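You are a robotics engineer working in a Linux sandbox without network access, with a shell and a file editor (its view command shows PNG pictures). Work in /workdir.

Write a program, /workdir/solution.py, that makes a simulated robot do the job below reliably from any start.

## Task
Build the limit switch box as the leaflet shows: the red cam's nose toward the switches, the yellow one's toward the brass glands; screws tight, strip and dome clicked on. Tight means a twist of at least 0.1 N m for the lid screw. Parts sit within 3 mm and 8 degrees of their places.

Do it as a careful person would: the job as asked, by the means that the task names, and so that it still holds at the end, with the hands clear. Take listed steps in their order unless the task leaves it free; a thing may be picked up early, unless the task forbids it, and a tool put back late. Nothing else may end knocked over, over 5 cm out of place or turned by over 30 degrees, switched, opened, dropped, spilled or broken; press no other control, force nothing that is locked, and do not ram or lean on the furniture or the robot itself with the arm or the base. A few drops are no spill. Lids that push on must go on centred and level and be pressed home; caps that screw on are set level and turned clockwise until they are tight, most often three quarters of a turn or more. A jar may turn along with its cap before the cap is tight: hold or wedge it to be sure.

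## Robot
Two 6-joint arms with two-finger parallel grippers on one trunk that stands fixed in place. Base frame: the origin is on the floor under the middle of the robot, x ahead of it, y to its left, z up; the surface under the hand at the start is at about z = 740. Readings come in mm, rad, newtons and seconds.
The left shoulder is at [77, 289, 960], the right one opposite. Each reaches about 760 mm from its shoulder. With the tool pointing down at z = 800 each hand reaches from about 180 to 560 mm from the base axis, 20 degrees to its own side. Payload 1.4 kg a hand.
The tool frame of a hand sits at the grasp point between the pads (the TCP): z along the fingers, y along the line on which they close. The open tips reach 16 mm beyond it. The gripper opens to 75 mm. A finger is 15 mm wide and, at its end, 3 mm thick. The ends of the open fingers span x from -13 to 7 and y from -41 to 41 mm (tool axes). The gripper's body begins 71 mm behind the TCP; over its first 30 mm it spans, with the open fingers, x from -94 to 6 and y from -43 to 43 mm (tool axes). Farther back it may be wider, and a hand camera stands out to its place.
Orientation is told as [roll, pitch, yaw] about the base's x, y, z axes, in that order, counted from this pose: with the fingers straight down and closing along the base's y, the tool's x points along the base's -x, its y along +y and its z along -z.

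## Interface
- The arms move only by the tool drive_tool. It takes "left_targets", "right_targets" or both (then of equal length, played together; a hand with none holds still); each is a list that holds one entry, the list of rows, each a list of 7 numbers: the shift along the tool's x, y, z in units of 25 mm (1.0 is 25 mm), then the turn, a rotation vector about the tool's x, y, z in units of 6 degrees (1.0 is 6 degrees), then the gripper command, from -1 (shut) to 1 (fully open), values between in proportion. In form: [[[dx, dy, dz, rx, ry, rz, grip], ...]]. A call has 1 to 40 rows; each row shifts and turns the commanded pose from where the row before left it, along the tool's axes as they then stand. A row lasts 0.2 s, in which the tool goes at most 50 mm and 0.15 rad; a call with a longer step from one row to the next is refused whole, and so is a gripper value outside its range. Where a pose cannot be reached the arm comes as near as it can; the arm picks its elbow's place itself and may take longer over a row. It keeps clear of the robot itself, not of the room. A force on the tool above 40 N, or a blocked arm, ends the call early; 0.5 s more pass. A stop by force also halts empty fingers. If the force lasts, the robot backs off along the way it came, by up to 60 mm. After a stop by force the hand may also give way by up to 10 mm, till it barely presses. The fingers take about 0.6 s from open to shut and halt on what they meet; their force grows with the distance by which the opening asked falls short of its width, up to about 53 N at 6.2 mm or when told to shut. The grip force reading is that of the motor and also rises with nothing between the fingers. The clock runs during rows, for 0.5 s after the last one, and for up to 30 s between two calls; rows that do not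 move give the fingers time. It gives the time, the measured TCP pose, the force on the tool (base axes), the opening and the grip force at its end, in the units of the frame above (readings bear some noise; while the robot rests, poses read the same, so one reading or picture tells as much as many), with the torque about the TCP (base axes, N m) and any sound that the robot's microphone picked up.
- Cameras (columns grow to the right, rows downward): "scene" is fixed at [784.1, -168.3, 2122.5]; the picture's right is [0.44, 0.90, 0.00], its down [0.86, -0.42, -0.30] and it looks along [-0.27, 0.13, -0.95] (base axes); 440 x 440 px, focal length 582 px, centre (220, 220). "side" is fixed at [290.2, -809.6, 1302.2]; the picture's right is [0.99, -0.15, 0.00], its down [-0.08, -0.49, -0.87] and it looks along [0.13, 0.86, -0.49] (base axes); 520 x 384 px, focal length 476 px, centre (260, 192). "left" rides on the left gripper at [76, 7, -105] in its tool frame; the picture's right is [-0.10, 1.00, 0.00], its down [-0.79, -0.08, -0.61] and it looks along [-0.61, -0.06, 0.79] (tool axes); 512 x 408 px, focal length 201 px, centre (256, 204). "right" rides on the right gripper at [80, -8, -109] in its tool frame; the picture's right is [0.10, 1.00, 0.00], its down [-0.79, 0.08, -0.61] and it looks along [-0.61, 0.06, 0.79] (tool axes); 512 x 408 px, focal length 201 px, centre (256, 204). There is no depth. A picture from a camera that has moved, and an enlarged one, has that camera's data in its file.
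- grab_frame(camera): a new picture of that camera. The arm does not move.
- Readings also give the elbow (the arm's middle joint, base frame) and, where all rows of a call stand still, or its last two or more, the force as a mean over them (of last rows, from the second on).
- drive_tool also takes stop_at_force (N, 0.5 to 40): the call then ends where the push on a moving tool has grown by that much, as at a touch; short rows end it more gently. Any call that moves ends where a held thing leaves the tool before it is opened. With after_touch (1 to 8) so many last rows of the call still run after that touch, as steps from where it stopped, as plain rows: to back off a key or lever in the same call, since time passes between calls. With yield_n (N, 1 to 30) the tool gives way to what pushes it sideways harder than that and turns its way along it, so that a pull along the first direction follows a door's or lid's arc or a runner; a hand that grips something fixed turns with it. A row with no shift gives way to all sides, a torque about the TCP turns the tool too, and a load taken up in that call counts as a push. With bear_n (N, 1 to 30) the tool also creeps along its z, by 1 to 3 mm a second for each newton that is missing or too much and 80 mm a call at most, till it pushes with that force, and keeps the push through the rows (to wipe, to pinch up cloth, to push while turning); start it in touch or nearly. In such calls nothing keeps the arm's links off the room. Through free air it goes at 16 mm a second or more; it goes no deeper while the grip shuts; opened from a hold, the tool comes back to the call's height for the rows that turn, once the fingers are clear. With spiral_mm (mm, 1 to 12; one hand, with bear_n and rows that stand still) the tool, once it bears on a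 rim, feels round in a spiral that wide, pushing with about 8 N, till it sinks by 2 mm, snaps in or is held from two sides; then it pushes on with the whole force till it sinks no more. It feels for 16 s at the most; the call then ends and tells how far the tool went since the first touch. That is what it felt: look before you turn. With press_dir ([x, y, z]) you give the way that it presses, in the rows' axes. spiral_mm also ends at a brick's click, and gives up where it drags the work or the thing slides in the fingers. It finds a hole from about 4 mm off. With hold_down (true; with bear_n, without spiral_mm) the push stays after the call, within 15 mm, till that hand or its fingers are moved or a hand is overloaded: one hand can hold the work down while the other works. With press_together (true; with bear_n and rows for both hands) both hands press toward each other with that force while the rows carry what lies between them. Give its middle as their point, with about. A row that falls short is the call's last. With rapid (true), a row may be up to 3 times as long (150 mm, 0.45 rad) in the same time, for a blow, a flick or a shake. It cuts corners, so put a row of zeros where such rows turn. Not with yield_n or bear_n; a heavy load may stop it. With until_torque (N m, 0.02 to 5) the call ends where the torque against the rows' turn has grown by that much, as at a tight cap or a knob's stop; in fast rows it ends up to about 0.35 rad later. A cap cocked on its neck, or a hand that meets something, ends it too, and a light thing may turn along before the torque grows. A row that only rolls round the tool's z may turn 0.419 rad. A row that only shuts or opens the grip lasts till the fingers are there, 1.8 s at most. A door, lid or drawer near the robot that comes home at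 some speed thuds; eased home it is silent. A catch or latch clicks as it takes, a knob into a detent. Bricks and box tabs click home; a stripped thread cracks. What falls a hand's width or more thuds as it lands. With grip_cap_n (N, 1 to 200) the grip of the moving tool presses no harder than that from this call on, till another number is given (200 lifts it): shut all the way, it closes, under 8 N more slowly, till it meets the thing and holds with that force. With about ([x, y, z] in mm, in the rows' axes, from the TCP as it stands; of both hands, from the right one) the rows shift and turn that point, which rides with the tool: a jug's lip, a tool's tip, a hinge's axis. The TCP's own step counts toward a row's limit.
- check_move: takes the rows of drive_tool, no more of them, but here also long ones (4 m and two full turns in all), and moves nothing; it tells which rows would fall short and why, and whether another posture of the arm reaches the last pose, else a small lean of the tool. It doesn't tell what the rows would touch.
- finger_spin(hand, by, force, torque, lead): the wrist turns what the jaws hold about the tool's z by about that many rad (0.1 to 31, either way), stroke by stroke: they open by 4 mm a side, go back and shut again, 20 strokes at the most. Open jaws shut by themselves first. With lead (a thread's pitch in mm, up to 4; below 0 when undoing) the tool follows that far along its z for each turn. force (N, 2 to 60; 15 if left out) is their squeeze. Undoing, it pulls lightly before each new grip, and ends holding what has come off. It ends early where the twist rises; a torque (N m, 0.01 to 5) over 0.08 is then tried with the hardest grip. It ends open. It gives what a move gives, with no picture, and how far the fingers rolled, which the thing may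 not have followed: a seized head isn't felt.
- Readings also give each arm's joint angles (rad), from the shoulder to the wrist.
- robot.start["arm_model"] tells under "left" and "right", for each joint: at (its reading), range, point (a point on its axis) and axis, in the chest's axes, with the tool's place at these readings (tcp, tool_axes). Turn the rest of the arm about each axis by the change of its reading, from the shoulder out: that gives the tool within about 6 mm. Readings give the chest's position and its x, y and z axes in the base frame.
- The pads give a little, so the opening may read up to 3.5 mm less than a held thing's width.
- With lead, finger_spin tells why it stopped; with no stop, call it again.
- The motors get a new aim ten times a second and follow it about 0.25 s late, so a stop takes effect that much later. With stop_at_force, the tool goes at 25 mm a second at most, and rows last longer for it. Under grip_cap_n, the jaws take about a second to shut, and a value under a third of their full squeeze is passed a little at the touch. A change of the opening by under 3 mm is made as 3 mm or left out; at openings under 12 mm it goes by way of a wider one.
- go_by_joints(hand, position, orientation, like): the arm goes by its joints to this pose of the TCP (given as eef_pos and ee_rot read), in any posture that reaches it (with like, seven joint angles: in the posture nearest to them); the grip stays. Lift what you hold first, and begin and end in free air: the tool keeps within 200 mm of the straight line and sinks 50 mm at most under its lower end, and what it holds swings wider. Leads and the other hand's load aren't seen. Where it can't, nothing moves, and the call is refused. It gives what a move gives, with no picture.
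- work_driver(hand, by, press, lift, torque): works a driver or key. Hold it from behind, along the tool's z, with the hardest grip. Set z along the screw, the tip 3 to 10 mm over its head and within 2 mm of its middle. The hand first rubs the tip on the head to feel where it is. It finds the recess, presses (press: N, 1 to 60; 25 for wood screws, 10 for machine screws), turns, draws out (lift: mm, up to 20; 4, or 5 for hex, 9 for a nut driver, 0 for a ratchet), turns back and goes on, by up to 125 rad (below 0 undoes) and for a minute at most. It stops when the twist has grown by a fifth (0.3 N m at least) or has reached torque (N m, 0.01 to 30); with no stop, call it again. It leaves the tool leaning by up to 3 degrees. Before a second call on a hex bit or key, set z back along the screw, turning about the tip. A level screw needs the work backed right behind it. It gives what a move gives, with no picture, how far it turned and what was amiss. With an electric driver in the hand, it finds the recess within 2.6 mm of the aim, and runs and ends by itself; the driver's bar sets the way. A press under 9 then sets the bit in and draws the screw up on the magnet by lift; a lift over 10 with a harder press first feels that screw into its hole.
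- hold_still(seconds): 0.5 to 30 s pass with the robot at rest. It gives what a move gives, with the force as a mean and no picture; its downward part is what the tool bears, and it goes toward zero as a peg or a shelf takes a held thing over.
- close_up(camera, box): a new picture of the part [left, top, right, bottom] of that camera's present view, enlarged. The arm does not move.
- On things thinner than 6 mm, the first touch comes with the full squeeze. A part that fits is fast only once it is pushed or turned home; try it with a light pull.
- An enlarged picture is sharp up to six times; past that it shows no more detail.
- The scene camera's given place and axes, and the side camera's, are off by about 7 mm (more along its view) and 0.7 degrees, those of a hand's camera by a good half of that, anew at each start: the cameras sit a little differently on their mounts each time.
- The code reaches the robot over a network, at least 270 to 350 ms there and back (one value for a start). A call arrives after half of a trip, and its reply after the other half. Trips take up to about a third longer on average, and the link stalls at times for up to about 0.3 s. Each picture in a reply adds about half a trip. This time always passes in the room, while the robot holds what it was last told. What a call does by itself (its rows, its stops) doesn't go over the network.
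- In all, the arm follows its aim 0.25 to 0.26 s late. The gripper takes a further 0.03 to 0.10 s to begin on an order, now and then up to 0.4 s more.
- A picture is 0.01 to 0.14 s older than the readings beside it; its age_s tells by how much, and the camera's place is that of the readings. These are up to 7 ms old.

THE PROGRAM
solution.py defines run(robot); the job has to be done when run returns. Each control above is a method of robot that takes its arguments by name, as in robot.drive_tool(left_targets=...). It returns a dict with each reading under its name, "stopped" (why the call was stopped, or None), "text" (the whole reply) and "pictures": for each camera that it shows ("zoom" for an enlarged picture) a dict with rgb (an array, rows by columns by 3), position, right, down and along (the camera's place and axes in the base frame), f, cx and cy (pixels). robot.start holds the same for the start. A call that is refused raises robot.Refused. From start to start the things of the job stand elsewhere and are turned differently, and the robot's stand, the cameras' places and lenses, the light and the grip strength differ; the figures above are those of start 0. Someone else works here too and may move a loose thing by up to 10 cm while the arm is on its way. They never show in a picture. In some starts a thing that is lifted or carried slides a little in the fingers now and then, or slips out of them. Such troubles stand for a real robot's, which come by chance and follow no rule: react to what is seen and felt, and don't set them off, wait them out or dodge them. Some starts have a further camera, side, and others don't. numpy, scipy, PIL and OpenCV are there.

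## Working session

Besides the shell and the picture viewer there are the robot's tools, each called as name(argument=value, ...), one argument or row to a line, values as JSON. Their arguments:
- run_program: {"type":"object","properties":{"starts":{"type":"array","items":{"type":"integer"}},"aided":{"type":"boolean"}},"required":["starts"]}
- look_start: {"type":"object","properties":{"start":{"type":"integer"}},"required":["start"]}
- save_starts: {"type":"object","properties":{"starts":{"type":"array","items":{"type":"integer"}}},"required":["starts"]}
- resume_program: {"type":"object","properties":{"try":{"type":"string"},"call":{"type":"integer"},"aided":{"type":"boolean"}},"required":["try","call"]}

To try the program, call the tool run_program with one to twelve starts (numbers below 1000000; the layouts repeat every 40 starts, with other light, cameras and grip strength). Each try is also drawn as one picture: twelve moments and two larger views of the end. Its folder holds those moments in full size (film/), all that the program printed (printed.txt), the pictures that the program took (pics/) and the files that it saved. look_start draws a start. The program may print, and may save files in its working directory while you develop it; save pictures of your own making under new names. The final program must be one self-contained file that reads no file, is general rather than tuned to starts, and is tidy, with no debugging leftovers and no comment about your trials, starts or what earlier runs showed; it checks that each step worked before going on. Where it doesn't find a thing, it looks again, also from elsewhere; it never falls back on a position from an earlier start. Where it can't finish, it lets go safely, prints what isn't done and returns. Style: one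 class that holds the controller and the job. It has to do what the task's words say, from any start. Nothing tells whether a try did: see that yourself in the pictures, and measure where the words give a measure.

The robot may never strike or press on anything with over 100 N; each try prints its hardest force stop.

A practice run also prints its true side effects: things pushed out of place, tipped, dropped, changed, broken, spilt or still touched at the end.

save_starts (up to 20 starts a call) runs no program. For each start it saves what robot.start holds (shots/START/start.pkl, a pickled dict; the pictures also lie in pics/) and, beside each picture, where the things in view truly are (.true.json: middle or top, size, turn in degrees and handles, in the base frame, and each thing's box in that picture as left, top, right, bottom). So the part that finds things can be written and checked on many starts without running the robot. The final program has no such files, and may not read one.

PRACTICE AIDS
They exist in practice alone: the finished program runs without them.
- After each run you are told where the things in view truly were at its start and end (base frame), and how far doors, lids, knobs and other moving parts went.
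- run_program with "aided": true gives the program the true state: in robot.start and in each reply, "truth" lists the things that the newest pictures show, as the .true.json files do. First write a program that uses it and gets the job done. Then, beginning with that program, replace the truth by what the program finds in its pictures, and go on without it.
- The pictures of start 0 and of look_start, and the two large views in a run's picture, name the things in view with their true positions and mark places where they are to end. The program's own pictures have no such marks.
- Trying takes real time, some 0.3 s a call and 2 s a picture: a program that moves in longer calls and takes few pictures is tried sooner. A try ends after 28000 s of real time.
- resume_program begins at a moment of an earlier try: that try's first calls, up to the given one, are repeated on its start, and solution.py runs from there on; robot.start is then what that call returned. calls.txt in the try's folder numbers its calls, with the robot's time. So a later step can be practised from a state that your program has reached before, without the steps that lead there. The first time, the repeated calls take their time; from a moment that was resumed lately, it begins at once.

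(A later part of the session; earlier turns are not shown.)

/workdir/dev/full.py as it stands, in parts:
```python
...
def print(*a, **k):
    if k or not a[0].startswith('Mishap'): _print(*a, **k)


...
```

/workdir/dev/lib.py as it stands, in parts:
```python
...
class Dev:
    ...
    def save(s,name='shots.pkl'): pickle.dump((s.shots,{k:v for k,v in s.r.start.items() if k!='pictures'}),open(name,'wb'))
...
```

run_program(
  starts=[209,177,140,141,142,143,144,145,146,147],
)

```text
start 209: the program ran to its end; ended at 2393 s after 1105 calls; force stops 0; side effects: none; picture: runs/054_start209/film.png
truly, at the start (base frame, mm): switch box base middle [575.0, 198.0, 796.0], turned -177.0 degrees; micro switch middle [516.0, 319.0, 753.0], turned -103.0 degrees; micro switch middle [453.0, 354.0, 759.0], turned -104.0 degrees; switch spacer middle [409.0, 55.0, 743.0], turned 107.0 degrees; red cam middle [537.0, 394.0, 756.0], turned 92.0 degrees; yellow cam middle [341.0, 499.0, 748.0], turned -161.0 degrees; switch box lid middle [471.0, -265.0, 774.0], turned -178.0 degrees; beacon drum middle [351.0, 89.0, 752.0], turned 6.0 degrees; terminal strip middle [439.0, 515.0, 748.0], turned -153.0 degrees; clear dome middle [544.0, 17.0, 755.0], turned 124.0 degrees; electric cross screwdriver middle [640.0, 351.0, 899.0], turned -85.0 degrees; way bar (green end pushed in: it drives in; red: o middle [635.0, 350.0, 848.0], slid to 5.0 (shut -5.0, open 5.0)
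truly, at the end (base frame, mm): switch box base middle [396.0, -14.0, 796.0], turned -154.0 degrees; micro switch middle [426.0, -3.0, 785.0], turned -154.0 degrees; micro switch middle [426.0, -3.0, 801.0], turned -154.0 degrees; switch spacer middle [429.0, -1.0, 793.0], turned 26.0 degrees; red cam middle [399.0, -16.0, 788.0], turned 26.0 degrees; yellow cam middle [396.0, -14.0, 804.0], turned 116.0 degrees; switch box lid middle [397.0, -17.0, 816.0], turned 26.0 degrees; beacon drum middle [396.0, -16.0, 853.0], turned -154.0 degrees; terminal strip middle [365.0, -32.0, 788.0], turned 26.0 degrees; clear dome middle [397.0, -17.0, 856.0], turned 158.0 degrees
truly, parts that move: way bar (green end pushed in: it drives in; red: o slides from -5 (shut) to 5 (open) mm: 5 at the start, 5 to 5 on the way, 5 at the end; electric cross screwdriver shaft turns from 0 (shut) to 360 (open) degrees: 0 at the start, -3856 to 0 on the way, -3856 at the end
The box is built.

start 177: the program ran to its end; ended at 2135 s after 1008 calls; force stops 0; side effects: none; picture: runs/054_start177/film.png
truly, at the start (base frame, mm): switch box base middle [361.0, -59.0, 796.0], turned -90.0 degrees; micro switch middle [361.0, 192.0, 756.0], turned -90.0 degrees; micro switch middle [382.0, 122.0, 753.0], turned -77.0 degrees; switch spacer middle [268.0, 19.0, 743.0], turned -84.0 degrees; red cam middle [240.0, 257.0, 748.0], turned 65.0 degrees; yellow cam middle [490.0, 276.0, 750.0], turned 104.0 degrees; switch box lid middle [466.0, -313.0, 777.0], turned -22.0 degrees; beacon drum middle [524.0, -143.0, 752.0], turned -148.0 degrees; terminal strip middle [412.0, -192.0, 748.0], turned -120.0 degrees; lid screw middle [438.0, -12.0, 744.0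], turned 139.0 degrees; clear dome middle [246.0, -365.0, 755.0], turned 134.0 degrees; electric cross screwdriver middle [535.0, 163.0, 899.0], turned -91.0 degrees; way bar (green end pushed in: it drives in; red: o middle [531.0, 163.0, 848.0], slid to 5.0 (shut -5.0, open 5.0); electric cross screwdriver shaft middle [536.0, 163.0, 795.0], turned to 0.0 degrees (shut 0.0, open 360.0)
truly, at the end (base frame, mm): switch box base middle [342.0, -99.0, 796.0], turned 10.0 degrees; micro switch middle [311.0, -102.0, 801.0], turned 10.0 degrees; micro switch middle [311.0, -102.0, 785.0], turned 10.0 degrees; switch spacer middle [308.0, -102.0, 793.0], turned -170.0 degrees; red cam middle [339.0, -97.0, 788.0], turned -170.0 degrees; yellow cam middle [342.0, -99.0, 804.0], turned -80.0 degrees; switch box lid middle [342.0, -97.0, 816.0], turned 10.0 degrees; beacon drum middle [342.0, -96.0, 853.0], turned -170.0 degrees; terminal strip middle [376.0, -90.0, 788.0], turned -170.0 degrees; lid screw middle [419.0, -83.0, 788.0], turned 26.0 degrees; lid screw middle [265.0, -110.0, 788.0], turned 25.0 degrees; clear dome middle [342.0, -97.0, 856.0], turned -170.0 degrees
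truly, parts that move: way bar (green end pushed in: it drives in; red: o slides from -5 (shut) to 5 (open) mm: 5 at the start, 5 to 5 on the way, 5 at the end; electric cross screwdriver shaft turns from 0 (shut) to 360 (open) degrees: 0 at the start, -3814.1 to 0 on the way, -3814.1 at the end
Mishap: the drum did not go down
The box is built.

start 140: the program ran to its end; ended at 2149 s after 1015 calls; force stops 0; side effects: none; picture: runs/054_start140/film.png
truly, at the start (base frame, mm): switch box base middle [515.0, -116.0, 796.0], turned -110.0 degrees; micro switch middle [443.0, 205.0, 753.0], turned -66.0 degrees; micro switch middle [408.0, 131.0, 753.0], turned -112.0 degrees; switch spacer middle [358.0, -66.0, 743.0], turned -13.0 degrees; red cam middle [501.0, 334.0, 748.0], turned -72.0 degrees; yellow cam middle [515.0, 194.0, 754.0], turned 16.0 degrees; switch box lid middle [540.0, -363.0, 777.0], turned 96.0 degrees; beacon drum middle [364.0, -146.0, 752.0], turned 164.0 degrees; terminal strip middle [595.0, 260.0, 748.0], turned -34.0 degrees; lid screw middle [318.0, -5.0, 744.0], turned 122.0 degrees; lid screw middle [326.0, -339.0, 744.0], turned 129.0 degrees; clear dome middle [280.0, -204.0, 755.0], turned -97.0 degrees; electric cross screwdriver middle [575.0, 175.0, 899.0], turned -91.0 degrees; way bar (green end pushed in: it drives in; red: o middle [570.0, 175.0, 848.0], slid to 5.0 (shut -5.0, open 5.0); electric cross screwdriver shaft middle [575.0, 175.0, 795.0], turned to 0.0 degrees (shut 0.0, open 360.0)
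truly, at the end (base frame, mm): switch box base middle [333.0, -33.0, 796.0], turned -158.0 degrees; micro switch middle [364.0, -23.0, 801.0], turned -157.0 degrees; micro switch middle [364.0, -24.0, 785.0], turned -158.0 degrees; switch spacer middle [367.0, -22.0, 793.0], turned 23.0 degrees; red cam middle [337.0, -34.0, 788.0], turned 22.0 degrees; yellow cam middle [333.0, -32.0, 804.0], turned 112.0 degrees; switch box lid middle [335.0, -35.0, 816.0], turned -158.0 degrees; beacon drum middle [334.0, -35.0, 853.0], turned 22.0 degrees; terminal strip middle [302.0, -49.0, 788.0], turned 22.0 degrees; lid screw middle [407.0, -6.0, 788.0], turned -128.0 degrees; lid screw middle [262.0, -65.0, 788.0], turned 170.0 degrees; clear dome middle [335.0, -35.0, 856.0], turned 94.0 degrees
truly, parts that move: way bar (green end pushed in: it drives in; red: o slides from -5 (shut) to 5 (open) mm: 5 at the start, 5 to 5 on the way, 5 at the end; electric cross screwdriver shaft turns from 0 (shut) to 360 (open) degrees: 0 at the start, -3906.9 to 0 on the way, -3906.9 at the end
The box is built.

start 141: the program ran to its end; ended at 1528 s after 801 calls; force stops 0; side effects: none; picture: runs/054_start141/film.png
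truly, at the start (base frame, mm): switch box base middle [425.0, 97.0, 796.0], turned 117.0 degrees; micro switch middle [404.0, 340.0, 753.0], turned -69.0 degrees; micro switch middle [390.0, 240.0, 754.0], turned -104.0 degrees; switch spacer middle [474.0, 451.0, 743.0], turned 2.0 degrees; red cam middle [621.0, 131.0, 748.0], turned 144.0 degrees; yellow cam middle [481.0, 239.0, 756.0], turned -113.0 degrees; switch box lid middle [539.0, -280.0, 776.0], turned 107.0 degrees; beacon drum middle [353.0, -83.0, 752.0], turned 118.0 degrees; terminal strip middle [282.0, 223.0, 748.0], turned 128.0 degrees; lid screw middle [442.0, -85.0, 744.0], turned 168.0 degrees; clear dome middle [421.0, -304.0, 760.0], turned -43.0 degrees; electric cross screwdriver middle [580.0, 307.0, 899.0], turned -86.0 degrees; way bar (green end pushed in: it drives in; red: o middle [575.0, 306.0, 848.0], slid to 5.0 (shut -5.0, open 5.0); electric cross screwdriver shaft middle [581.0, 307.0, 795.0], turned to 0.0 degrees (shut 0.0, open 360.0)
truly, at the end (base frame, mm): switch box base middle [367.0, 51.0, 796.0], turned -155.0 degrees; micro switch middle [397.0, 62.0, 785.0], turned -155.0 degrees; micro switch middle [397.0, 62.0, 801.0], turned -155.0 degrees; switch spacer middle [400.0, 63.0, 793.0], turned 24.0 degrees; red cam middle [371.0, 50.0, 788.0], turned 25.0 degrees; yellow cam middle [367.0, 51.0, 804.0], turned 115.0 degrees; switch box lid middle [369.0, 49.0, 816.0], turned -155.0 degrees; beacon drum middle [368.0, 48.0, 853.0], turned -157.0 degrees; terminal strip middle [337.0, 34.0, 788.0], turned -155.0 degrees; lid screw middle [439.0, 81.0, 788.0], turned -19.0 degrees; clear dome middle [369.0, 49.0, 856.0], turned 72.0 degrees
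truly, parts that move: way bar (green end pushed in: it drives in; red: o slides from -5 (shut) to 5 (open) mm: 5 at the start, 5 to 5 on the way, 5 at the end; electric cross screwdriver shaft turns from 0 (shut) to 360 (open) degrees: 0 at the start, -3944.7 to 0 on the way, -3944.7 at the end
The box is built.

start 142: the program ran to its end; ended at 1737 s after 898 calls; force stops 0; side effects: none; picture: runs/054_start142/film.png
truly, at the start (base frame, mm): switch box base middle [476.0, 29.0, 796.0], turned -87.0 degrees; micro switch middle [348.0, 231.0, 753.0], turned -110.0 degrees; micro switch middle [296.0, 193.0, 753.0], turned -85.0 degrees; switch spacer middle [311.0, 150.0, 751.0], turned 116.0 degrees; red cam middle [206.0, 78.0, 748.0], turned -37.0 degrees; yellow cam middle [407.0, 198.0, 756.0], turned 141.0 degrees; switch box lid middle [487.0, -291.0, 777.0], turned -85.0 degrees; beacon drum middle [383.0, -362.0, 760.0], turned -52.0 degrees; terminal strip middle [380.0, -98.0, 748.0], turned 134.0 degrees; lid screw middle [578.0, -377.0, 744.0], turned -88.0 degrees; lid screw middle [516.0, -166.0, 744.0], turned -54.0 degrees; clear dome middle [360.0, -470.0, 755.0], turned -36.0 degrees; electric cross screwdriver middle [484.0, 210.0, 899.0], turned -85.0 degrees; way bar (green end pushed in: it drives in; red: o middle [479.0, 210.0, 848.0], slid to 5.0 (shut -5.0, open 5.0); electric cross screwdriver shaft middle [485.0, 210.0, 795.0], turned to 0.0 degrees (shut 0.0, open 360.0); leaflet middle [697.0, -122.0, 873.0], turned -85.0 degrees
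truly, at the end (base frame, mm): switch box base middle [386.0, 29.0, 796.0], turned -155.0 degrees; micro switch middle [417.0, 39.0, 785.0], turned -155.0 degrees; micro switch middle [416.0, 40.0, 801.0], turned -155.0 degrees; switch spacer middle [419.0, 41.0, 793.0], turned -155.0 degrees; red cam middle [390.0, 27.0, 788.0], turned 25.0 degrees; yellow cam middle [386.0, 29.0, 804.0], turned 115.0 degrees; switch box lid middle [387.0, 26.0, 816.0], turned 25.0 degrees; beacon drum middle [387.0, 26.0, 853.0], turned -155.0 degrees; terminal strip middle [356.0, 12.0, 788.0], turned -154.0 degrees; lid screw middle [458.0, 59.0, 788.0], turned -27.0 degrees; lid screw middle [317.0, -6.0, 788.0], turned 49.0 degrees; clear dome middle [387.0, 26.0, 856.0], turned -158.0 degrees
truly, parts that move: way bar (green end pushed in: it drives in; red: o slides from -5 (shut) to 5 (open) mm: 5 at the start, 5 to 5 on the way, 5 at the end; electric cross screwdriver shaft turns from 0 (shut) to 360 (open) degrees: 0 at the start, -3836.9 to 0 on the way, -3836.9 at the end
Mishap: the strip is not where it was
The box is built.

start 143: the program ran to its end; ended at 1737 s after 920 calls; force stops 0; side effects: none; picture: runs/054_start143/film.png
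truly, at the start (base frame, mm): switch box base middle [337.0, -14.0, 796.0], turned 105.0 degrees; micro switch middle [446.0, 260.0, 753.0], turned -82.0 degrees; micro switch middle [459.0, 321.0, 753.0], turned -103.0 degrees; switch spacer middle [446.0, 171.0, 743.0], turned -79.0 degrees; red cam middle [441.0, 51.0, 748.0], turned 62.0 degrees; yellow cam middle [517.0, 292.0, 754.0], turned -172.0 degrees; switch box lid middle [560.0, -186.0, 777.0], turned 73.0 degrees; beacon drum middle [481.0, -347.0, 752.0], turned 156.0 degrees; terminal strip middle [316.0, 396.0, 748.0], turned 103.0 degrees; lid screw middle [456.0, 124.0, 744.0], turned 166.0 degrees; lid screw middle [334.0, 142.0, 744.0], turned 62.0 degrees; clear dome middle [355.0, -202.0, 755.0], turned 65.0 degrees; electric cross screwdriver middle [578.0, 302.0, 899.0], turned -85.0 degrees; way bar (green end pushed in: it drives in; red: o middle [573.0, 302.0, 848.0], slid to 5.0 (shut -5.0, open 5.0); electric cross screwdriver shaft middle [579.0, 302.0, 795.0], turned to 0.0 degrees (shut 0.0, open 360.0)
truly, at the end (base frame, mm): switch box base middle [335.0, -34.0, 796.0], turned 24.0 degrees; micro switch middle [305.0, -44.0, 785.0], turned 24.0 degrees; micro switch middle [305.0, -44.0, 801.0], turned 22.0 degrees; switch spacer middle [302.0, -45.0, 793.0], turned -155.0 degrees; red cam middle [331.0, -32.0, 788.0], turned -157.0 degrees; yellow cam middle [335.0, -34.0, 804.0], turned -63.0 degrees; switch box lid middle [334.0, -32.0, 816.0], turned -156.0 degrees; beacon drum middle [334.0, -31.0, 853.0], turned 23.0 degrees; terminal strip middle [366.0, -17.0, 788.0], turned -156.0 degrees; lid screw middle [263.0, -63.0, 788.0], turned -2.0 degrees; lid screw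 middle [405.0, 0.0, 788.0], turned -21.0 degrees; clear dome middle [334.0, -32.0, 856.0], turned -75.0 degrees
truly, parts that move: way bar (green end pushed in: it drives in; red: o slides from -5 (shut) to 5 (open) mm: 5 at the start, 5 to 5 on the way, 5 at the end; electric cross screwdriver shaft turns from 0 (shut) to 360 (open) degrees: 0 at the start, -3904.4 to 0 on the way, -3904.4 at the end
The box is built.

start 144: the program ran to its end; ended at 1983 s after 1011 calls; force stops 0; side effects: none; picture: runs/054_start144/film.png
truly, at the start (base frame, mm): switch box base middle [455.0, 4.0, 796.0], turned 86.0 degrees; micro switch middle [269.0, 209.0, 759.0], turned -99.0 degrees; micro switch middle [326.0, 205.0, 753.0], turned -109.0 degrees; switch spacer middle [328.0, -112.0, 743.0], turned 146.0 degrees; red cam middle [177.0, 299.0, 748.0], turned -86.0 degrees; yellow cam middle [253.0, 66.0, 748.0], turned 175.0 degrees; switch box lid middle [433.0, -313.0, 777.0], turned -49.0 degrees; beacon drum middle [283.0, -283.0, 756.0], turned 19.0 degrees; terminal strip middle [176.0, -20.0, 748.0], turned -141.0 degrees; lid screw middle [514.0, -459.0, 744.0], turned -97.0 degrees; lid screw middle [262.0, -374.0, 744.0], turned 91.0 degrees; clear dome middle [290.0, -202.0, 759.0], turned -71.0 degrees; electric cross screwdriver middle [464.0, 209.0, 899.0], turned -85.0 degrees; way bar (green end pushed in: it drives in; red: o middle [459.0, 209.0, 848.0], slid to 5.0 (shut -5.0, open 5.0); electric cross screwdriver shaft middle [465.0, 209.0, 795.0], turned to 0.0 degrees (shut 0.0, open 360.0); leaflet middle [685.0, 18.0, 873.0], turned -82.0 degrees
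truly, at the end (base frame, mm): switch box base middle [389.0, 30.0, 796.0], turned -155.0 degrees; micro switch middle [419.0, 40.0, 785.0], turned -154.0 degrees; micro switch middle [419.0, 41.0, 801.0], turned -155.0 degrees; switch spacer middle [422.0, 42.0, 793.0], turned -155.0 degrees; red cam middle [393.0, 29.0, 788.0], turned 25.0 degrees; yellow cam middle [389.0, 30.0, 804.0], turned 115.0 degrees; switch box lid middle [390.0, 27.0, 816.0], turned 25.0 degrees; beacon drum middle [390.0, 27.0, 853.0], turned 25.0 degrees; terminal strip middle [359.0, 12.0, 788.0], turned -155.0 degrees; lid screw middle [461.0, 61.0, 788.0], turned -2.0 degrees; lid screw middle [320.0, -6.0, 788.0], turned 89.0 degrees; clear dome middle [390.0, 27.0, 856.0], turned -65.0 degrees
truly, parts that move: way bar (green end pushed in: it drives in; red: o slides from -5 (shut) to 5 (open) mm: 5 at the start, 5 to 5 on the way, 5 at the end; electric cross screwdriver shaft turns from 0 (shut) to 360 (open) degrees: 0 at the start, -3814.6 to 0 on the way, -3814.6 at the end
Mishap: the red cam slipped out of the fingers
Mishap: the strip is not where it was
The box is built.

start 145: the program ran to its end; ended at 1742 s after 895 calls; force stops 0; side effects: none; picture: runs/054_start145/film.png
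truly, at the start (base frame, mm): switch box base middle [312.0, -33.0, 796.0], turned -152.0 degrees; micro switch middle [417.0, 255.0, 753.0], turned -120.0 degrees; micro switch middle [384.0, 186.0, 753.0], turned -96.0 degrees; switch spacer middle [405.0, 306.0, 751.0], turned 140.0 degrees; red cam middle [405.0, 81.0, 748.0], turned -140.0 degrees; yellow cam middle [513.0, 130.0, 748.0], turned 62.0 degrees; switch box lid middle [472.0, -257.0, 777.0], turned 81.0 degrees; beacon drum middle [478.0, 15.0, 752.0], turned -143.0 degrees; terminal strip middle [269.0, 168.0, 748.0], turned -133.0 degrees; lid screw middle [322.0, -196.0, 752.0], turned -71.0 degrees; lid screw middle [213.0, -324.0, 744.0], turned 75.0 degrees; clear dome middle [350.0, -278.0, 763.0], turned 8.0 degrees; electric cross screwdriver middle [526.0, 236.0, 899.0], turned -96.0 degrees; way bar (green end pushed in: it drives in; red: o middle [522.0, 236.0, 848.0], slid to 5.0 (shut -5.0, open 5.0); electric cross screwdriver shaft middle [527.0, 235.0, 795.0], turned to 0.0 degrees (shut 0.0, open 360.0); leaflet middle [662.0, -65.0, 873.0], turned -98.0 degrees
truly, at the end (base frame, mm): switch box base middle [311.0, 4.0, 796.0], turned -139.0 degrees; micro switch middle [337.0, 22.0, 801.0], turned -139.0 degrees; micro switch middle [337.0, 22.0, 785.0], turned -139.0 degrees; switch spacer middle [339.0, 25.0, 793.0], turned -139.0 degrees; red cam middle [315.0, 4.0, 788.0], turned 41.0 degrees; yellow cam middle [311.0, 4.0, 804.0], turned 131.0 degrees; switch box lid middle [313.0, 2.0, 816.0], turned 41.0 degrees; beacon drum middle [313.0, 2.0, 853.0], turned -139.0 degrees; terminal strip middle [286.0, -21.0, 788.0], turned -139.0 degrees; lid screw middle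 [254.0, -49.0, 788.0], turned 172.0 degrees; lid screw middle [372.0, 53.0, 788.0], turned 0.0 degrees; clear dome middle [313.0, 2.0, 856.0], turned 92.0 degrees
truly, parts that move: way bar (green end pushed in: it drives in; red: o slides from -5 (shut) to 5 (open) mm: 5 at the start, 5 to 5 on the way, 5 at the end; electric cross screwdriver shaft turns from 0 (shut) to 360 (open) degrees: 0 at the start, -3876.8 to 0 on the way, -3876.8 at the end
Mishap: the spacer is not where it was
The box is built.

start 146: the program ran to its end; ended at 2010 s after 994 calls; force stops 0; side effects: none; picture: runs/054_start146/film.png
truly, at the start (base frame, mm): switch box base middle [346.0, -137.0, 796.0], turned -5.0 degrees; micro switch middle [397.0, 212.0, 754.0], turned -89.0 degrees; micro switch middle [449.0, 112.0, 753.0], turned -94.0 degrees; switch spacer middle [306.0, 96.0, 743.0], turned 4.0 degrees; red cam middle [372.0, 46.0, 754.0], turned 118.0 degrees; yellow cam middle [405.0, -3.0, 748.0], turned -113.0 degrees; switch box lid middle [539.0, -68.0, 769.0], turned -54.0 degrees; beacon drum middle [472.0, -530.0, 752.0], turned -142.0 degrees; terminal strip middle [500.0, 246.0, 756.0], turned 135.0 degrees; lid screw middle [455.0, -340.0, 752.0], turned -122.0 degrees; lid screw middle [538.0, -403.0, 752.0], turned -54.0 degrees; clear dome middle [570.0, -259.0, 763.0], turned 84.0 degrees; electric cross screwdriver middle [591.0, 148.0, 899.0], turned -91.0 degrees; way bar (green end pushed in: it drives in; red: o middle [587.0, 149.0, 848.0], slid to 5.0 (shut -5.0, open 5.0); electric cross screwdriver shaft middle [592.0, 148.0, 795.0], turned to 0.0 degrees (shut 0.0, open 360.0)
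truly, at the end (base frame, mm): switch box base middle [340.0, -38.0, 796.0], turned -155.0 degrees; micro switch middle [369.0, -27.0, 785.0], turned -155.0 degrees; micro switch middle [369.0, -27.0, 801.0], turned -155.0 degrees; switch spacer middle [372.0, -26.0, 793.0], turned 25.0 degrees; red cam middle [344.0, -39.0, 788.0], turned 26.0 degrees; yellow cam middle [340.0, -38.0, 804.0], turned 115.0 degrees; switch box lid middle [341.0, -41.0, 816.0], turned 26.0 degrees; beacon drum middle [341.0, -41.0, 853.0], turned 25.0 degrees; terminal strip middle [309.0, -56.0, 788.0], turned 25.0 degrees; lid screw middle [411.0, -7.0, 788.0], turned 88.0 degrees; lid screw middle [271.0, -74.0, 788.0], turned 122.0 degrees; clear dome middle [341.0, -41.0, 856.0], turned 41.0 degrees
truly, parts that move: way bar (green end pushed in: it drives in; red: o slides from -5 (shut) to 5 (open) mm: 5 at the start, 5 to 5 on the way, 5 at the end; electric cross screwdriver shaft turns from 0 (shut) to 360 (open) degrees: 0 at the start, -3883.2 to 0 on the way, -3883.2 at the end
Mishap: the second screw slipped out of the fingers
The box is built.

start 147: the program ran to its end; ended at 1883 s after 939 calls; force stops 0; side effects: none; picture: runs/054_start147/film.png
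truly, at the start (base frame, mm): switch box base middle [593.0, 85.0, 796.0], turned 161.0 degrees; micro switch middle [504.0, 200.0, 753.0], turned -74.0 degrees; micro switch middle [479.0, 271.0, 753.0], turned -82.0 degrees; switch spacer middle [436.0, 168.0, 751.0], turned 19.0 degrees; red cam middle [364.0, 186.0, 748.0], turned 68.0 degrees; yellow cam middle [571.0, 307.0, 756.0], turned -24.0 degrees; switch box lid middle [631.0, -240.0, 777.0], turned -86.0 degrees; beacon drum middle [628.0, -76.0, 752.0], turned 84.0 degrees; terminal strip middle [414.0, -59.0, 748.0], turned -17.0 degrees; lid screw middle [343.0, 19.0, 744.0], turned -119.0 degrees; lid screw middle [477.0, -211.0, 752.0], turned -179.0 degrees; clear dome middle [519.0, -374.0, 759.0], turned -180.0 degrees
truly, at the end (base frame, mm): switch box base middle [377.0, 51.0, 796.0], turned -153.0 degrees; micro switch middle [406.0, 62.0, 801.0], turned -153.0 degrees; micro switch middle [406.0, 63.0, 785.0], turned -153.0 degrees; switch spacer middle [408.0, 64.0, 793.0], turned 27.0 degrees; red cam middle [380.0, 50.0, 788.0], turned 27.0 degrees; yellow cam middle [376.0, 51.0, 804.0], turned 117.0 degrees; switch box lid middle [377.0, 48.0, 816.0], turned 27.0 degrees; beacon drum middle [378.0, 48.0, 853.0], turned -153.0 degrees; terminal strip middle [346.0, 33.0, 788.0], turned 27.0 degrees; lid screw middle [308.0, 13.0, 788.0], turned 129.0 degrees; lid screw middle [447.0, 84.0, 788.0], turned 1.0 degrees; clear dome middle [377.0, 48.0, 856.0], turned 23.0 degrees
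truly, parts that move: way bar (green end pushed in: it drives in; red: o slides from -5 (shut) to 5 (open) mm: 5 at the start, 5 to 5 on the way, 5 at the end; electric cross screwdriver shaft turns from 0 (shut) to 360 (open) degrees: 0 at the start, -3879.8 to 0 on the way, -3879.8 at the end
Mishap: the spacer is not where it was
The box is built.
```

```bash
cd /workdir; cmp solution.py bak/054/solution.py && cmp solution.py runs/054_start209/solution.py && echo same; ls runs/054_start209 runs/054_start209/film; for d in runs/054_*; do echo "== $d"; cat $d/printed.txt; done; head -3 runs/054_start209/calls.txt; grep -c . runs/054_start209/calls.txt; grep -il "thud\|crack" runs/054_*/calls.txt
```

```text
same
runs/054_start209:
calls.txt
film
film.png
pics
printed.txt
solution.py

runs/054_start209/film:
00_0s.png
01_62s.png
02_133s.png
03_211s.png
04_342s.png
05_535s.png
06_880s.png
07_1085s.png
08_1336s.png
09_1662s.png
10_2047s.png
11_2393s.png
== runs/054_start140
The box is built.
== runs/054_start141
The box is built.
== runs/054_start142
Mishap: the strip is not where it was
The box is built.
== runs/054_start143
The box is built.
== runs/054_start144
Mishap: the red cam slipped out of the fingers
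Mishap: the strip is not where it was
The box is built.
== runs/054_start145
Mishap: the spacer is not where it was
The box is built.
== runs/054_start146
Mishap: the second screw slipped out of the fingers
The box is built.
== runs/054_start147
Mishap: the spacer is not where it was
The box is built.
== runs/054_start177
Mishap: the drum did not go down
The box is built.
== runs/054_start209
The box is built.
1 2.6 s drive_tool
2 6.2 s drive_tool
3 9.0 s drive_tool
1105
```

View /workdir/runs/054_start209/film.png

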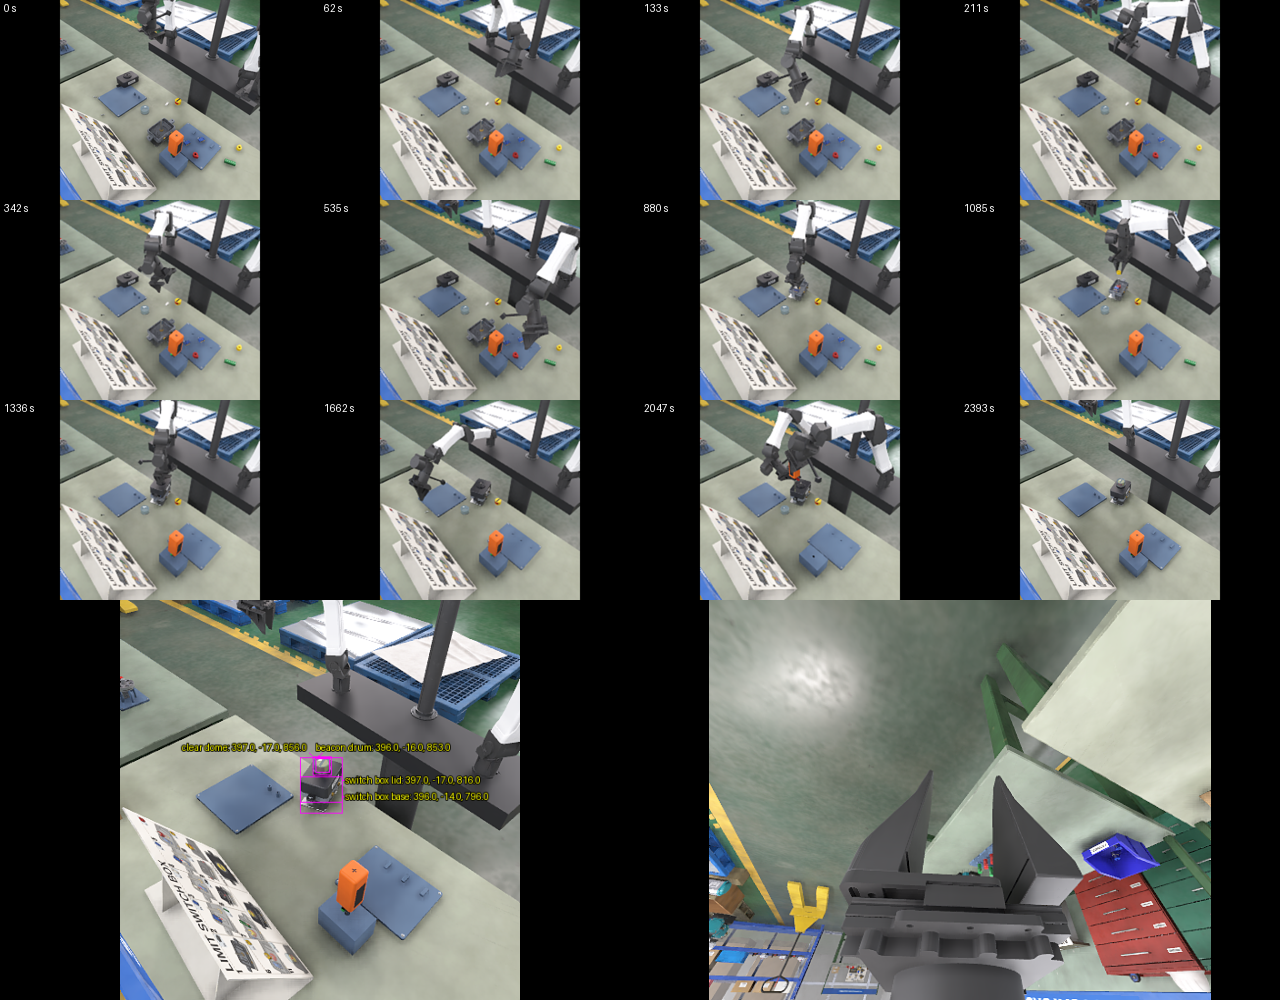

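View /workdir/runs/054_start141/film.png

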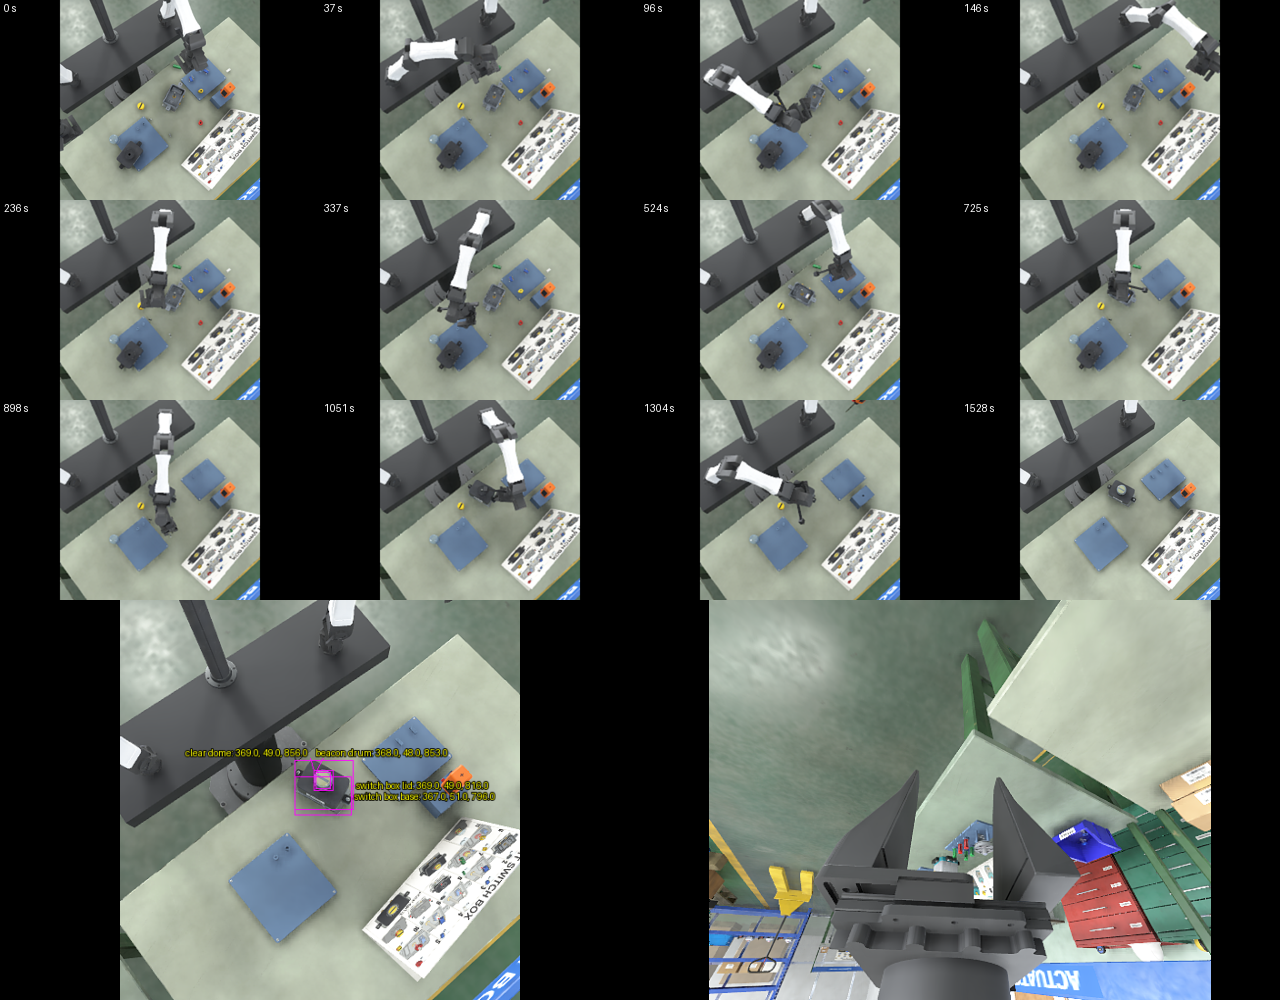

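```bash
cd /workdir; grep -n "def tighten" -A32 src/k_screw.py | cut -c1-150; grep -n "def run_driver" -A30 src/k_screw.py | cut -c1-150; for k in 209 141; do ls runs/054_start$k/pics/*.png | wc -l; ls runs/054_start$k/pics/*.png | tail -4; done
cat > /tmp/m3.py <<'EOF'
import sys,glob,re
from PIL import Image,ImageDraw
k,n,step=sys.argv[1],int(sys.argv[2]),int(sys.argv[3])
fs=sorted(glob.glob(f'/workdir/runs/054_start{k}/pics/*.png'),key=lambda f:int(re.findall(r'(\d+)_\w+\.png',f)[0]))[-n::step]
W,H,C=213,170,7
im=Image.new('RGB',(W*C,H*((len(fs)+C-1)//C)))
for i,f in enumerate(fs):
    t=Image.open(f).convert('RGB').resize((W,H)); ImageDraw.Draw(t).text((2,2),f.split('/')[-1],fill='red'); im.paste(t,(i%C*W,i//C*H))
im.save(f'/tmp/m{k}.png')
EOF
python3 /tmp/m3.py 209 84 2; python3 /tmp/m3.py 141 84 2
```

```text
100:    def tighten(self, name):
101-        """Drives a screw in till the clutch clicks, and looks whether its head is down."""
102-        if not self.load:
103-            if 'driver' in self.tried:
104-                self.see_driver()
105-            self.tried.add('driver')
106-            self.pick('driver', self.plan_driver())
107-            stand = self.load['home'] @ inverse(IN_STAND)
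108-            turned_by = (heading(stand) - heading(self.things['stand']['X']) + 90) % 180 - 90
109-            self.things['stand']['X'] = stand @ pose(rot_z(np.clip(turned_by, -15, 15) - turned_by))
110-        hand, helper = self.load['hand'], HANDS[self.load['hand'] == 'left']
111-        cost, seat, rest = self.plan_driving(hand, inverse(self.load['G']), name, 1.8)
112-        self.note('DRIVING', name, cost, angle(self.load['G'][:3, 2], -UP))
113-        if np.isinf(cost):
114-            raise RuntimeError(f'the driver does not reach the {name}')
115-        self.go_to(hand, self.over(seat, 55))
116-        self.hold_down(helper, rest)
117-        self.set_bit(seat, name)
118-        clicked = self.run_driver(seat)
119-        self.glide(hand, self.over(seat, 8), 2, 1.5)
120-        self.glide(hand, self.over(seat, 55))
121-        self.back_off(helper)
122-        if not (clicked and self.confirm(hand, name, shifted(STEPS[name]['seat'], -THREAD * UP))):
123-            raise RuntimeError(f'the {name} did not come tight')
124-
125-    def stow_driver(self):
126-        if self.load:
127-            hand, self.load['host'] = self.load['hand'], 'stand'
128-            self.watch_load()
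129-            self.insert(IN_STAND, STOWING)
130-            self.let_go(HOVER)
131-            self.watch(hand, 'driver', 8)
132-        else:
87:    def run_driver(self, seat):
88-        """The driver runs as long as it is pressed. Tells whether its clutch has clicked, and the bit not slipped off."""
89-        hand, self.sound = self.load['hand'], None
90-        self.press(hand, 4)
91-        for force in (8, *np.linspace(12, 21, 18)):
92-            self.note('running', (inverse(self.things['base']['X']) @ self.things['driver']['X'])[:3, 3] - seat[:3, 3], self.now[f'{hand}_ft_force'
93-            if self.sound == 'click' or size(gap(self.things['base']['X'] @ seat, self.things['driver']['X']), 0) > 19:
94-                break
95-            self.stand_still(hand, 1, press=force)
96-        clicked = self.sound == 'click'
97-        self.press(hand, 0.5)
98-        return clicked
99-
100-    def tighten(self, name):
101-        """Drives a screw in till the clutch clicks, and looks whether its head is down."""
102-        if not self.load:
103-            if 'driver' in self.tried:
104-                self.see_driver()
105-            self.tried.add('driver')
106-            self.pick('driver', self.plan_driver())
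107-            stand = self.load['home'] @ inverse(IN_STAND)
108-            turned_by = (heading(stand) - heading(self.things['stand']['X']) + 90) % 180 - 90
109-            self.things['stand']['X'] = stand @ pose(rot_z(np.clip(turned_by, -15, 15) - turned_by))
110-        hand, helper = self.load['hand'], HANDS[self.load['hand'] == 'left']
111-        cost, seat, rest = self.plan_driving(hand, inverse(self.load['G']), name, 1.8)
112-        self.note('DRIVING', name, cost, angle(self.load['G'][:3, 2], -UP))
113-        if np.isinf(cost):
114-            raise RuntimeError(f'the driver does not reach the {name}')
115-        self.go_to(hand, self.over(seat, 55))
116-        self.hold_down(helper, rest)
117-        self.set_bit(seat, name)
490
runs/054_start209/pics/987_zoom.png
runs/054_start209/pics/988_zoom.png
runs/054_start209/pics/993_zoom.png
runs/054_start209/pics/999_zoom.png
384
runs/054_start141/pics/854_zoom.png
runs/054_start141/pics/855_zoom.png
runs/054_start141/pics/859_zoom.png
runs/054_start141/pics/860_zoom.png
```

View /tmp/m209.png

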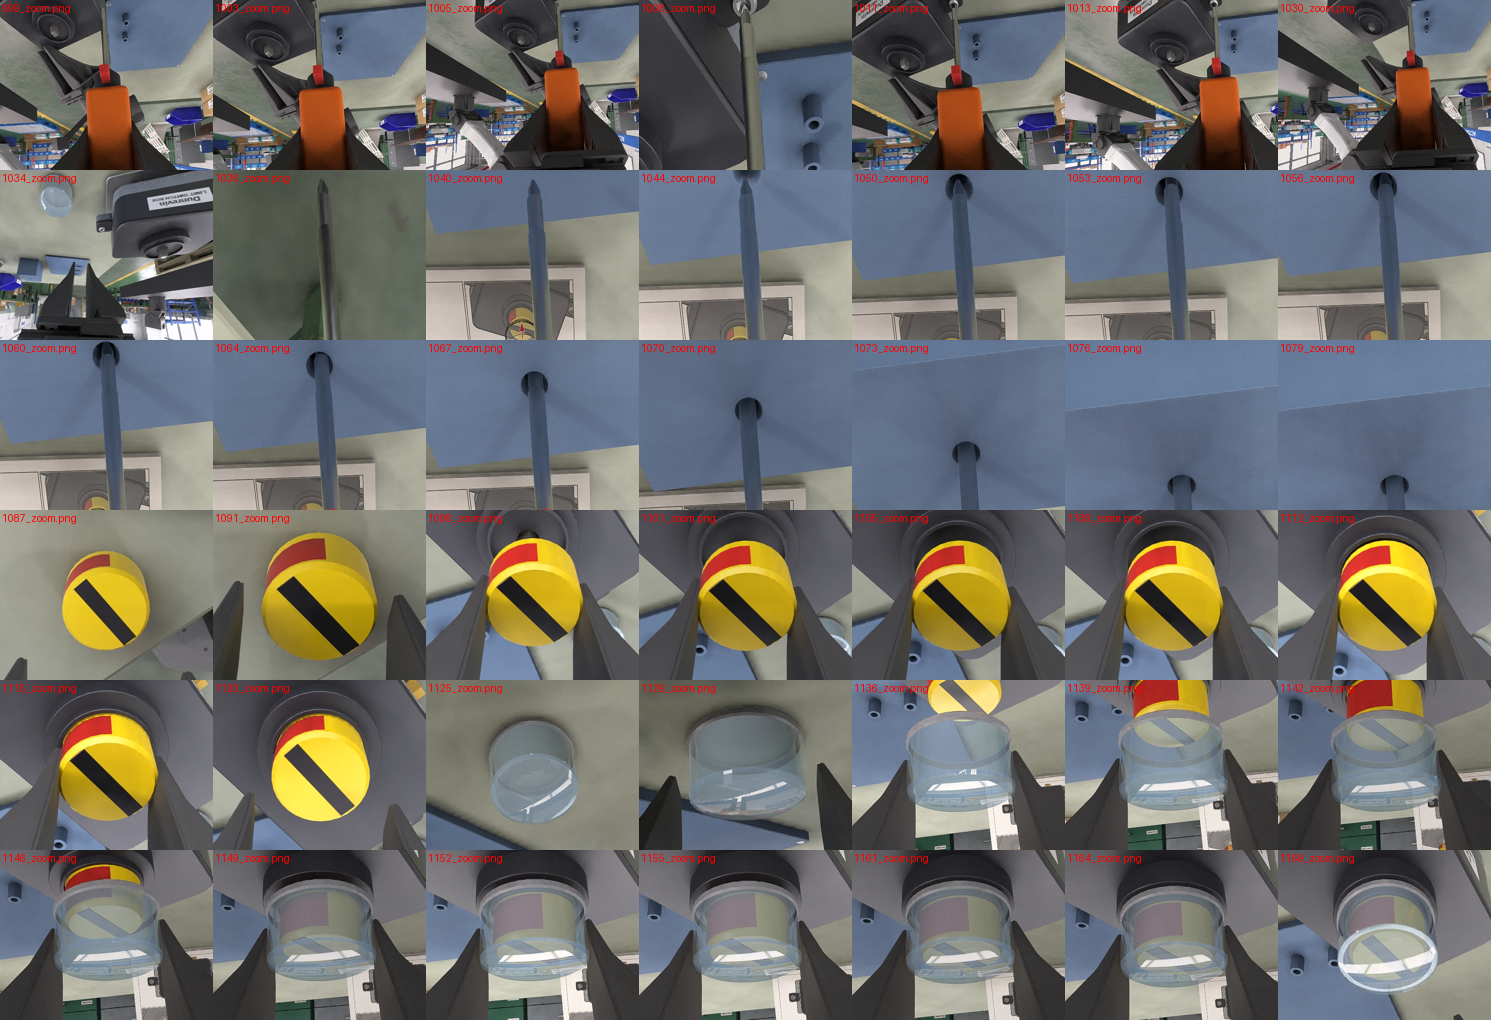

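View /tmp/m141.png

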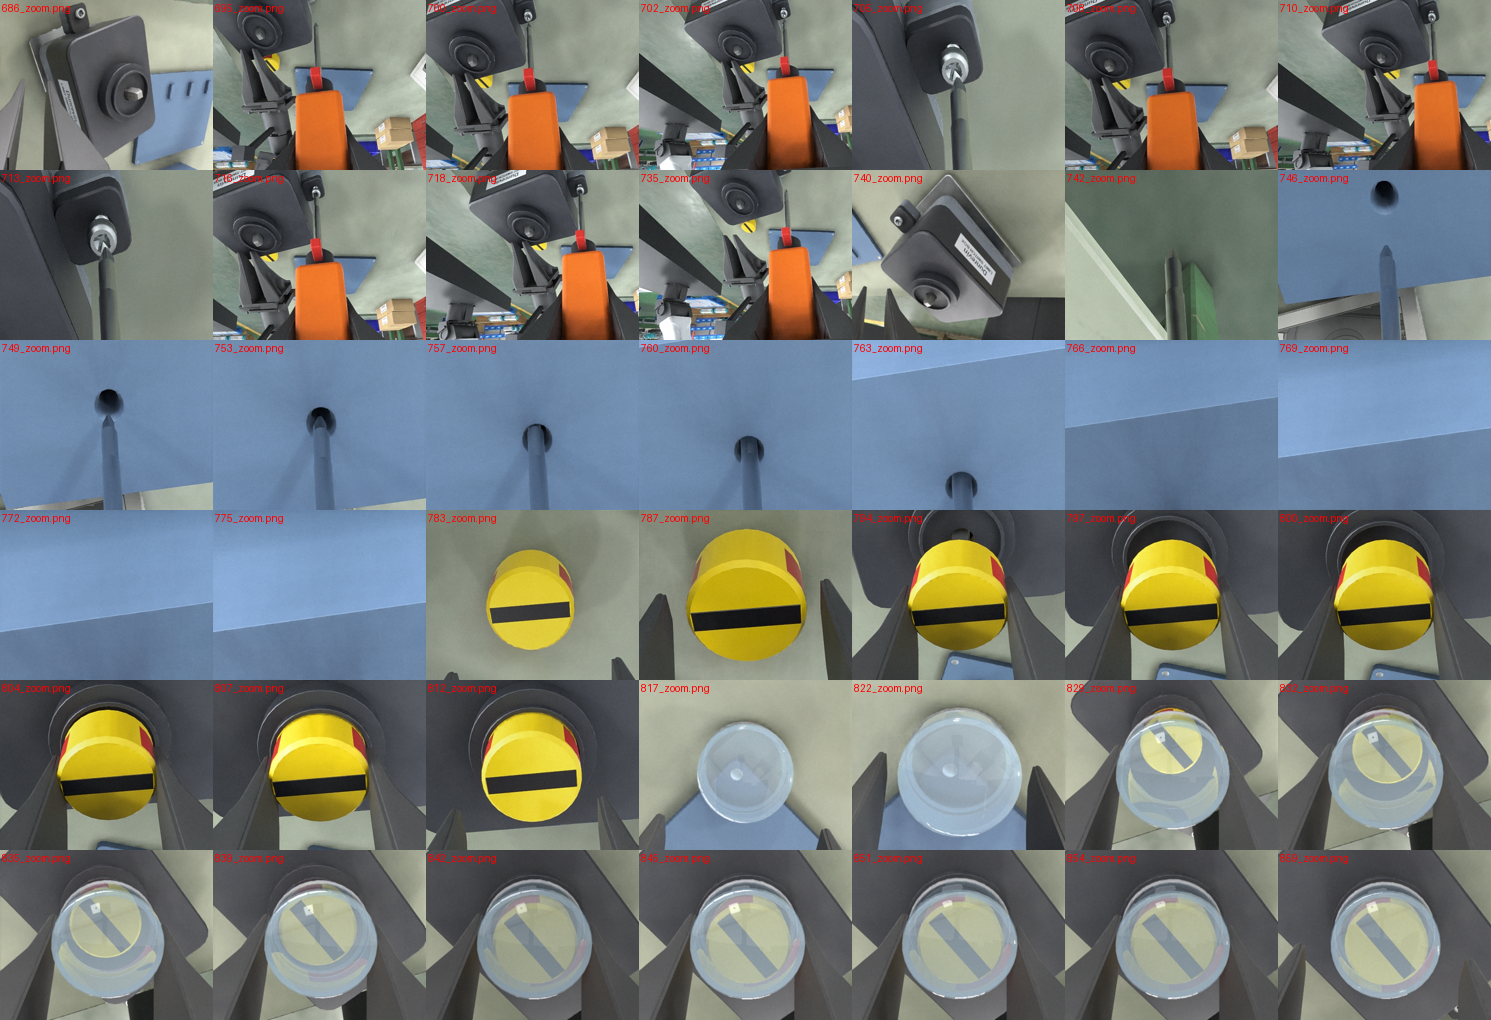

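```bash
cd /workdir; ls runs/054_start209/pics/*.png | sed 's/.*\///' | sort -n | awk -F_ '$1>965 && $1<1040' | tr '\n' ' '; echo; ls runs/054_start141/pics/*.png | sed 's/.*\///' | sort -n | awk -F_ '$1>670 && $1<745' | tr '\n' ' '; echo; grep -n "slipped out" -B8 src/*.py | cut -c1-170
cat > /tmp/m4.py <<'EOF'
import sys,glob,re,numpy as np
from PIL import Image,ImageDraw
def files(k): return sorted(((int(re.findall(r'(\d+)_\w+\.png',f)[0]),f) for f in glob.glob(f'/workdir/runs/054_start{k}/pics/*.png')))
def sheet(fs,out,W,H,C):
    im=Image.new('RGB',(W*C,H*((len(fs)+C-1)//C)))
    for i,f in enumerate(fs):
        t=Image.open(f).convert('RGB').resize((W,H)); ImageDraw.Draw(t).text((2,2),f.split('start')[-1].replace('/pics',''),fill='red'); im.paste(t,(i%C*W,i//C*H))
    im.save(out)
if __name__=='__main__':
    W,C=int(sys.argv[2]),int(sys.argv[3]); fs=[]
    for a in sys.argv[4:]:
        k,lo,hi,*st=map(int,a.split(':')); fs+=[f for n,f in files(k) if lo<=n<=hi][::st[0] if st else 1]
    sheet(fs,sys.argv[1],W,W*4//5,C); print(len(fs))
EOF
python3 /tmp/m4.py /tmp/s.png 375 4 209:978:984 209:1034:1035 141:686:687 141:740:741
python3 /tmp/m4.py /tmp/a.png 150 10 144:330:520 
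python3 /tmp/m4.py /tmp/b.png 150 10 146:600:800
```

```text
967_zoom.png 968_zoom.png 969_zoom.png 983_zoom.png 984_zoom.png 987_zoom.png 988_zoom.png 993_zoom.png 999_zoom.png 1000_zoom.png 1003_zoom.png 1004_zoom.png 1005_zoom.png 1007_zoom.png 1008_zoom.png 1009_zoom.png 1011_zoom.png 1012_zoom.png 1013_zoom.png 1029_zoom.png 1030_zoom.png 1033_zoom.png 1034_zoom.png 1035_zoom.png 1036_zoom.png 1039_zoom.png 
681_zoom.png 682_zoom.png 685_zoom.png 686_zoom.png 691_zoom.png 695_zoom.png 696_zoom.png 700_zoom.png 701_zoom.png 702_zoom.png 704_zoom.png 705_zoom.png 706_zoom.png 708_zoom.png 709_zoom.png 710_zoom.png 712_zoom.png 713_zoom.png 714_zoom.png 716_zoom.png 717_zoom.png 718_zoom.png 734_zoom.png 735_zoom.png 739_zoom.png 740_zoom.png 741_zoom.png 742_zoom.png 
src/f_robot.py-80-        if 'meet the other arm' in self.now['text']:
src/f_robot.py-81-            self.berth += max(self.arms_apart(hand, self.aim[hand][None])[0], 5)
src/f_robot.py-82-        emptied = 'left the tool' in self.now['text']
src/f_robot.py-83-        if load:
src/f_robot.py-84-            self.things[load['name']]['X'] = self.tool(hand) @ load['G']
src/f_robot.py-85-            self.move_box(self.things['base']['X'])
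src/f_robot.py-86-            if emptied or self.width(hand) < 0.4 * load['width']:
src/f_robot.py-87-                self.load = None
src/f_robot.py:88:                raise RuntimeError(f"the {load['name']} slipped out of the fingers")
7
77
62
```

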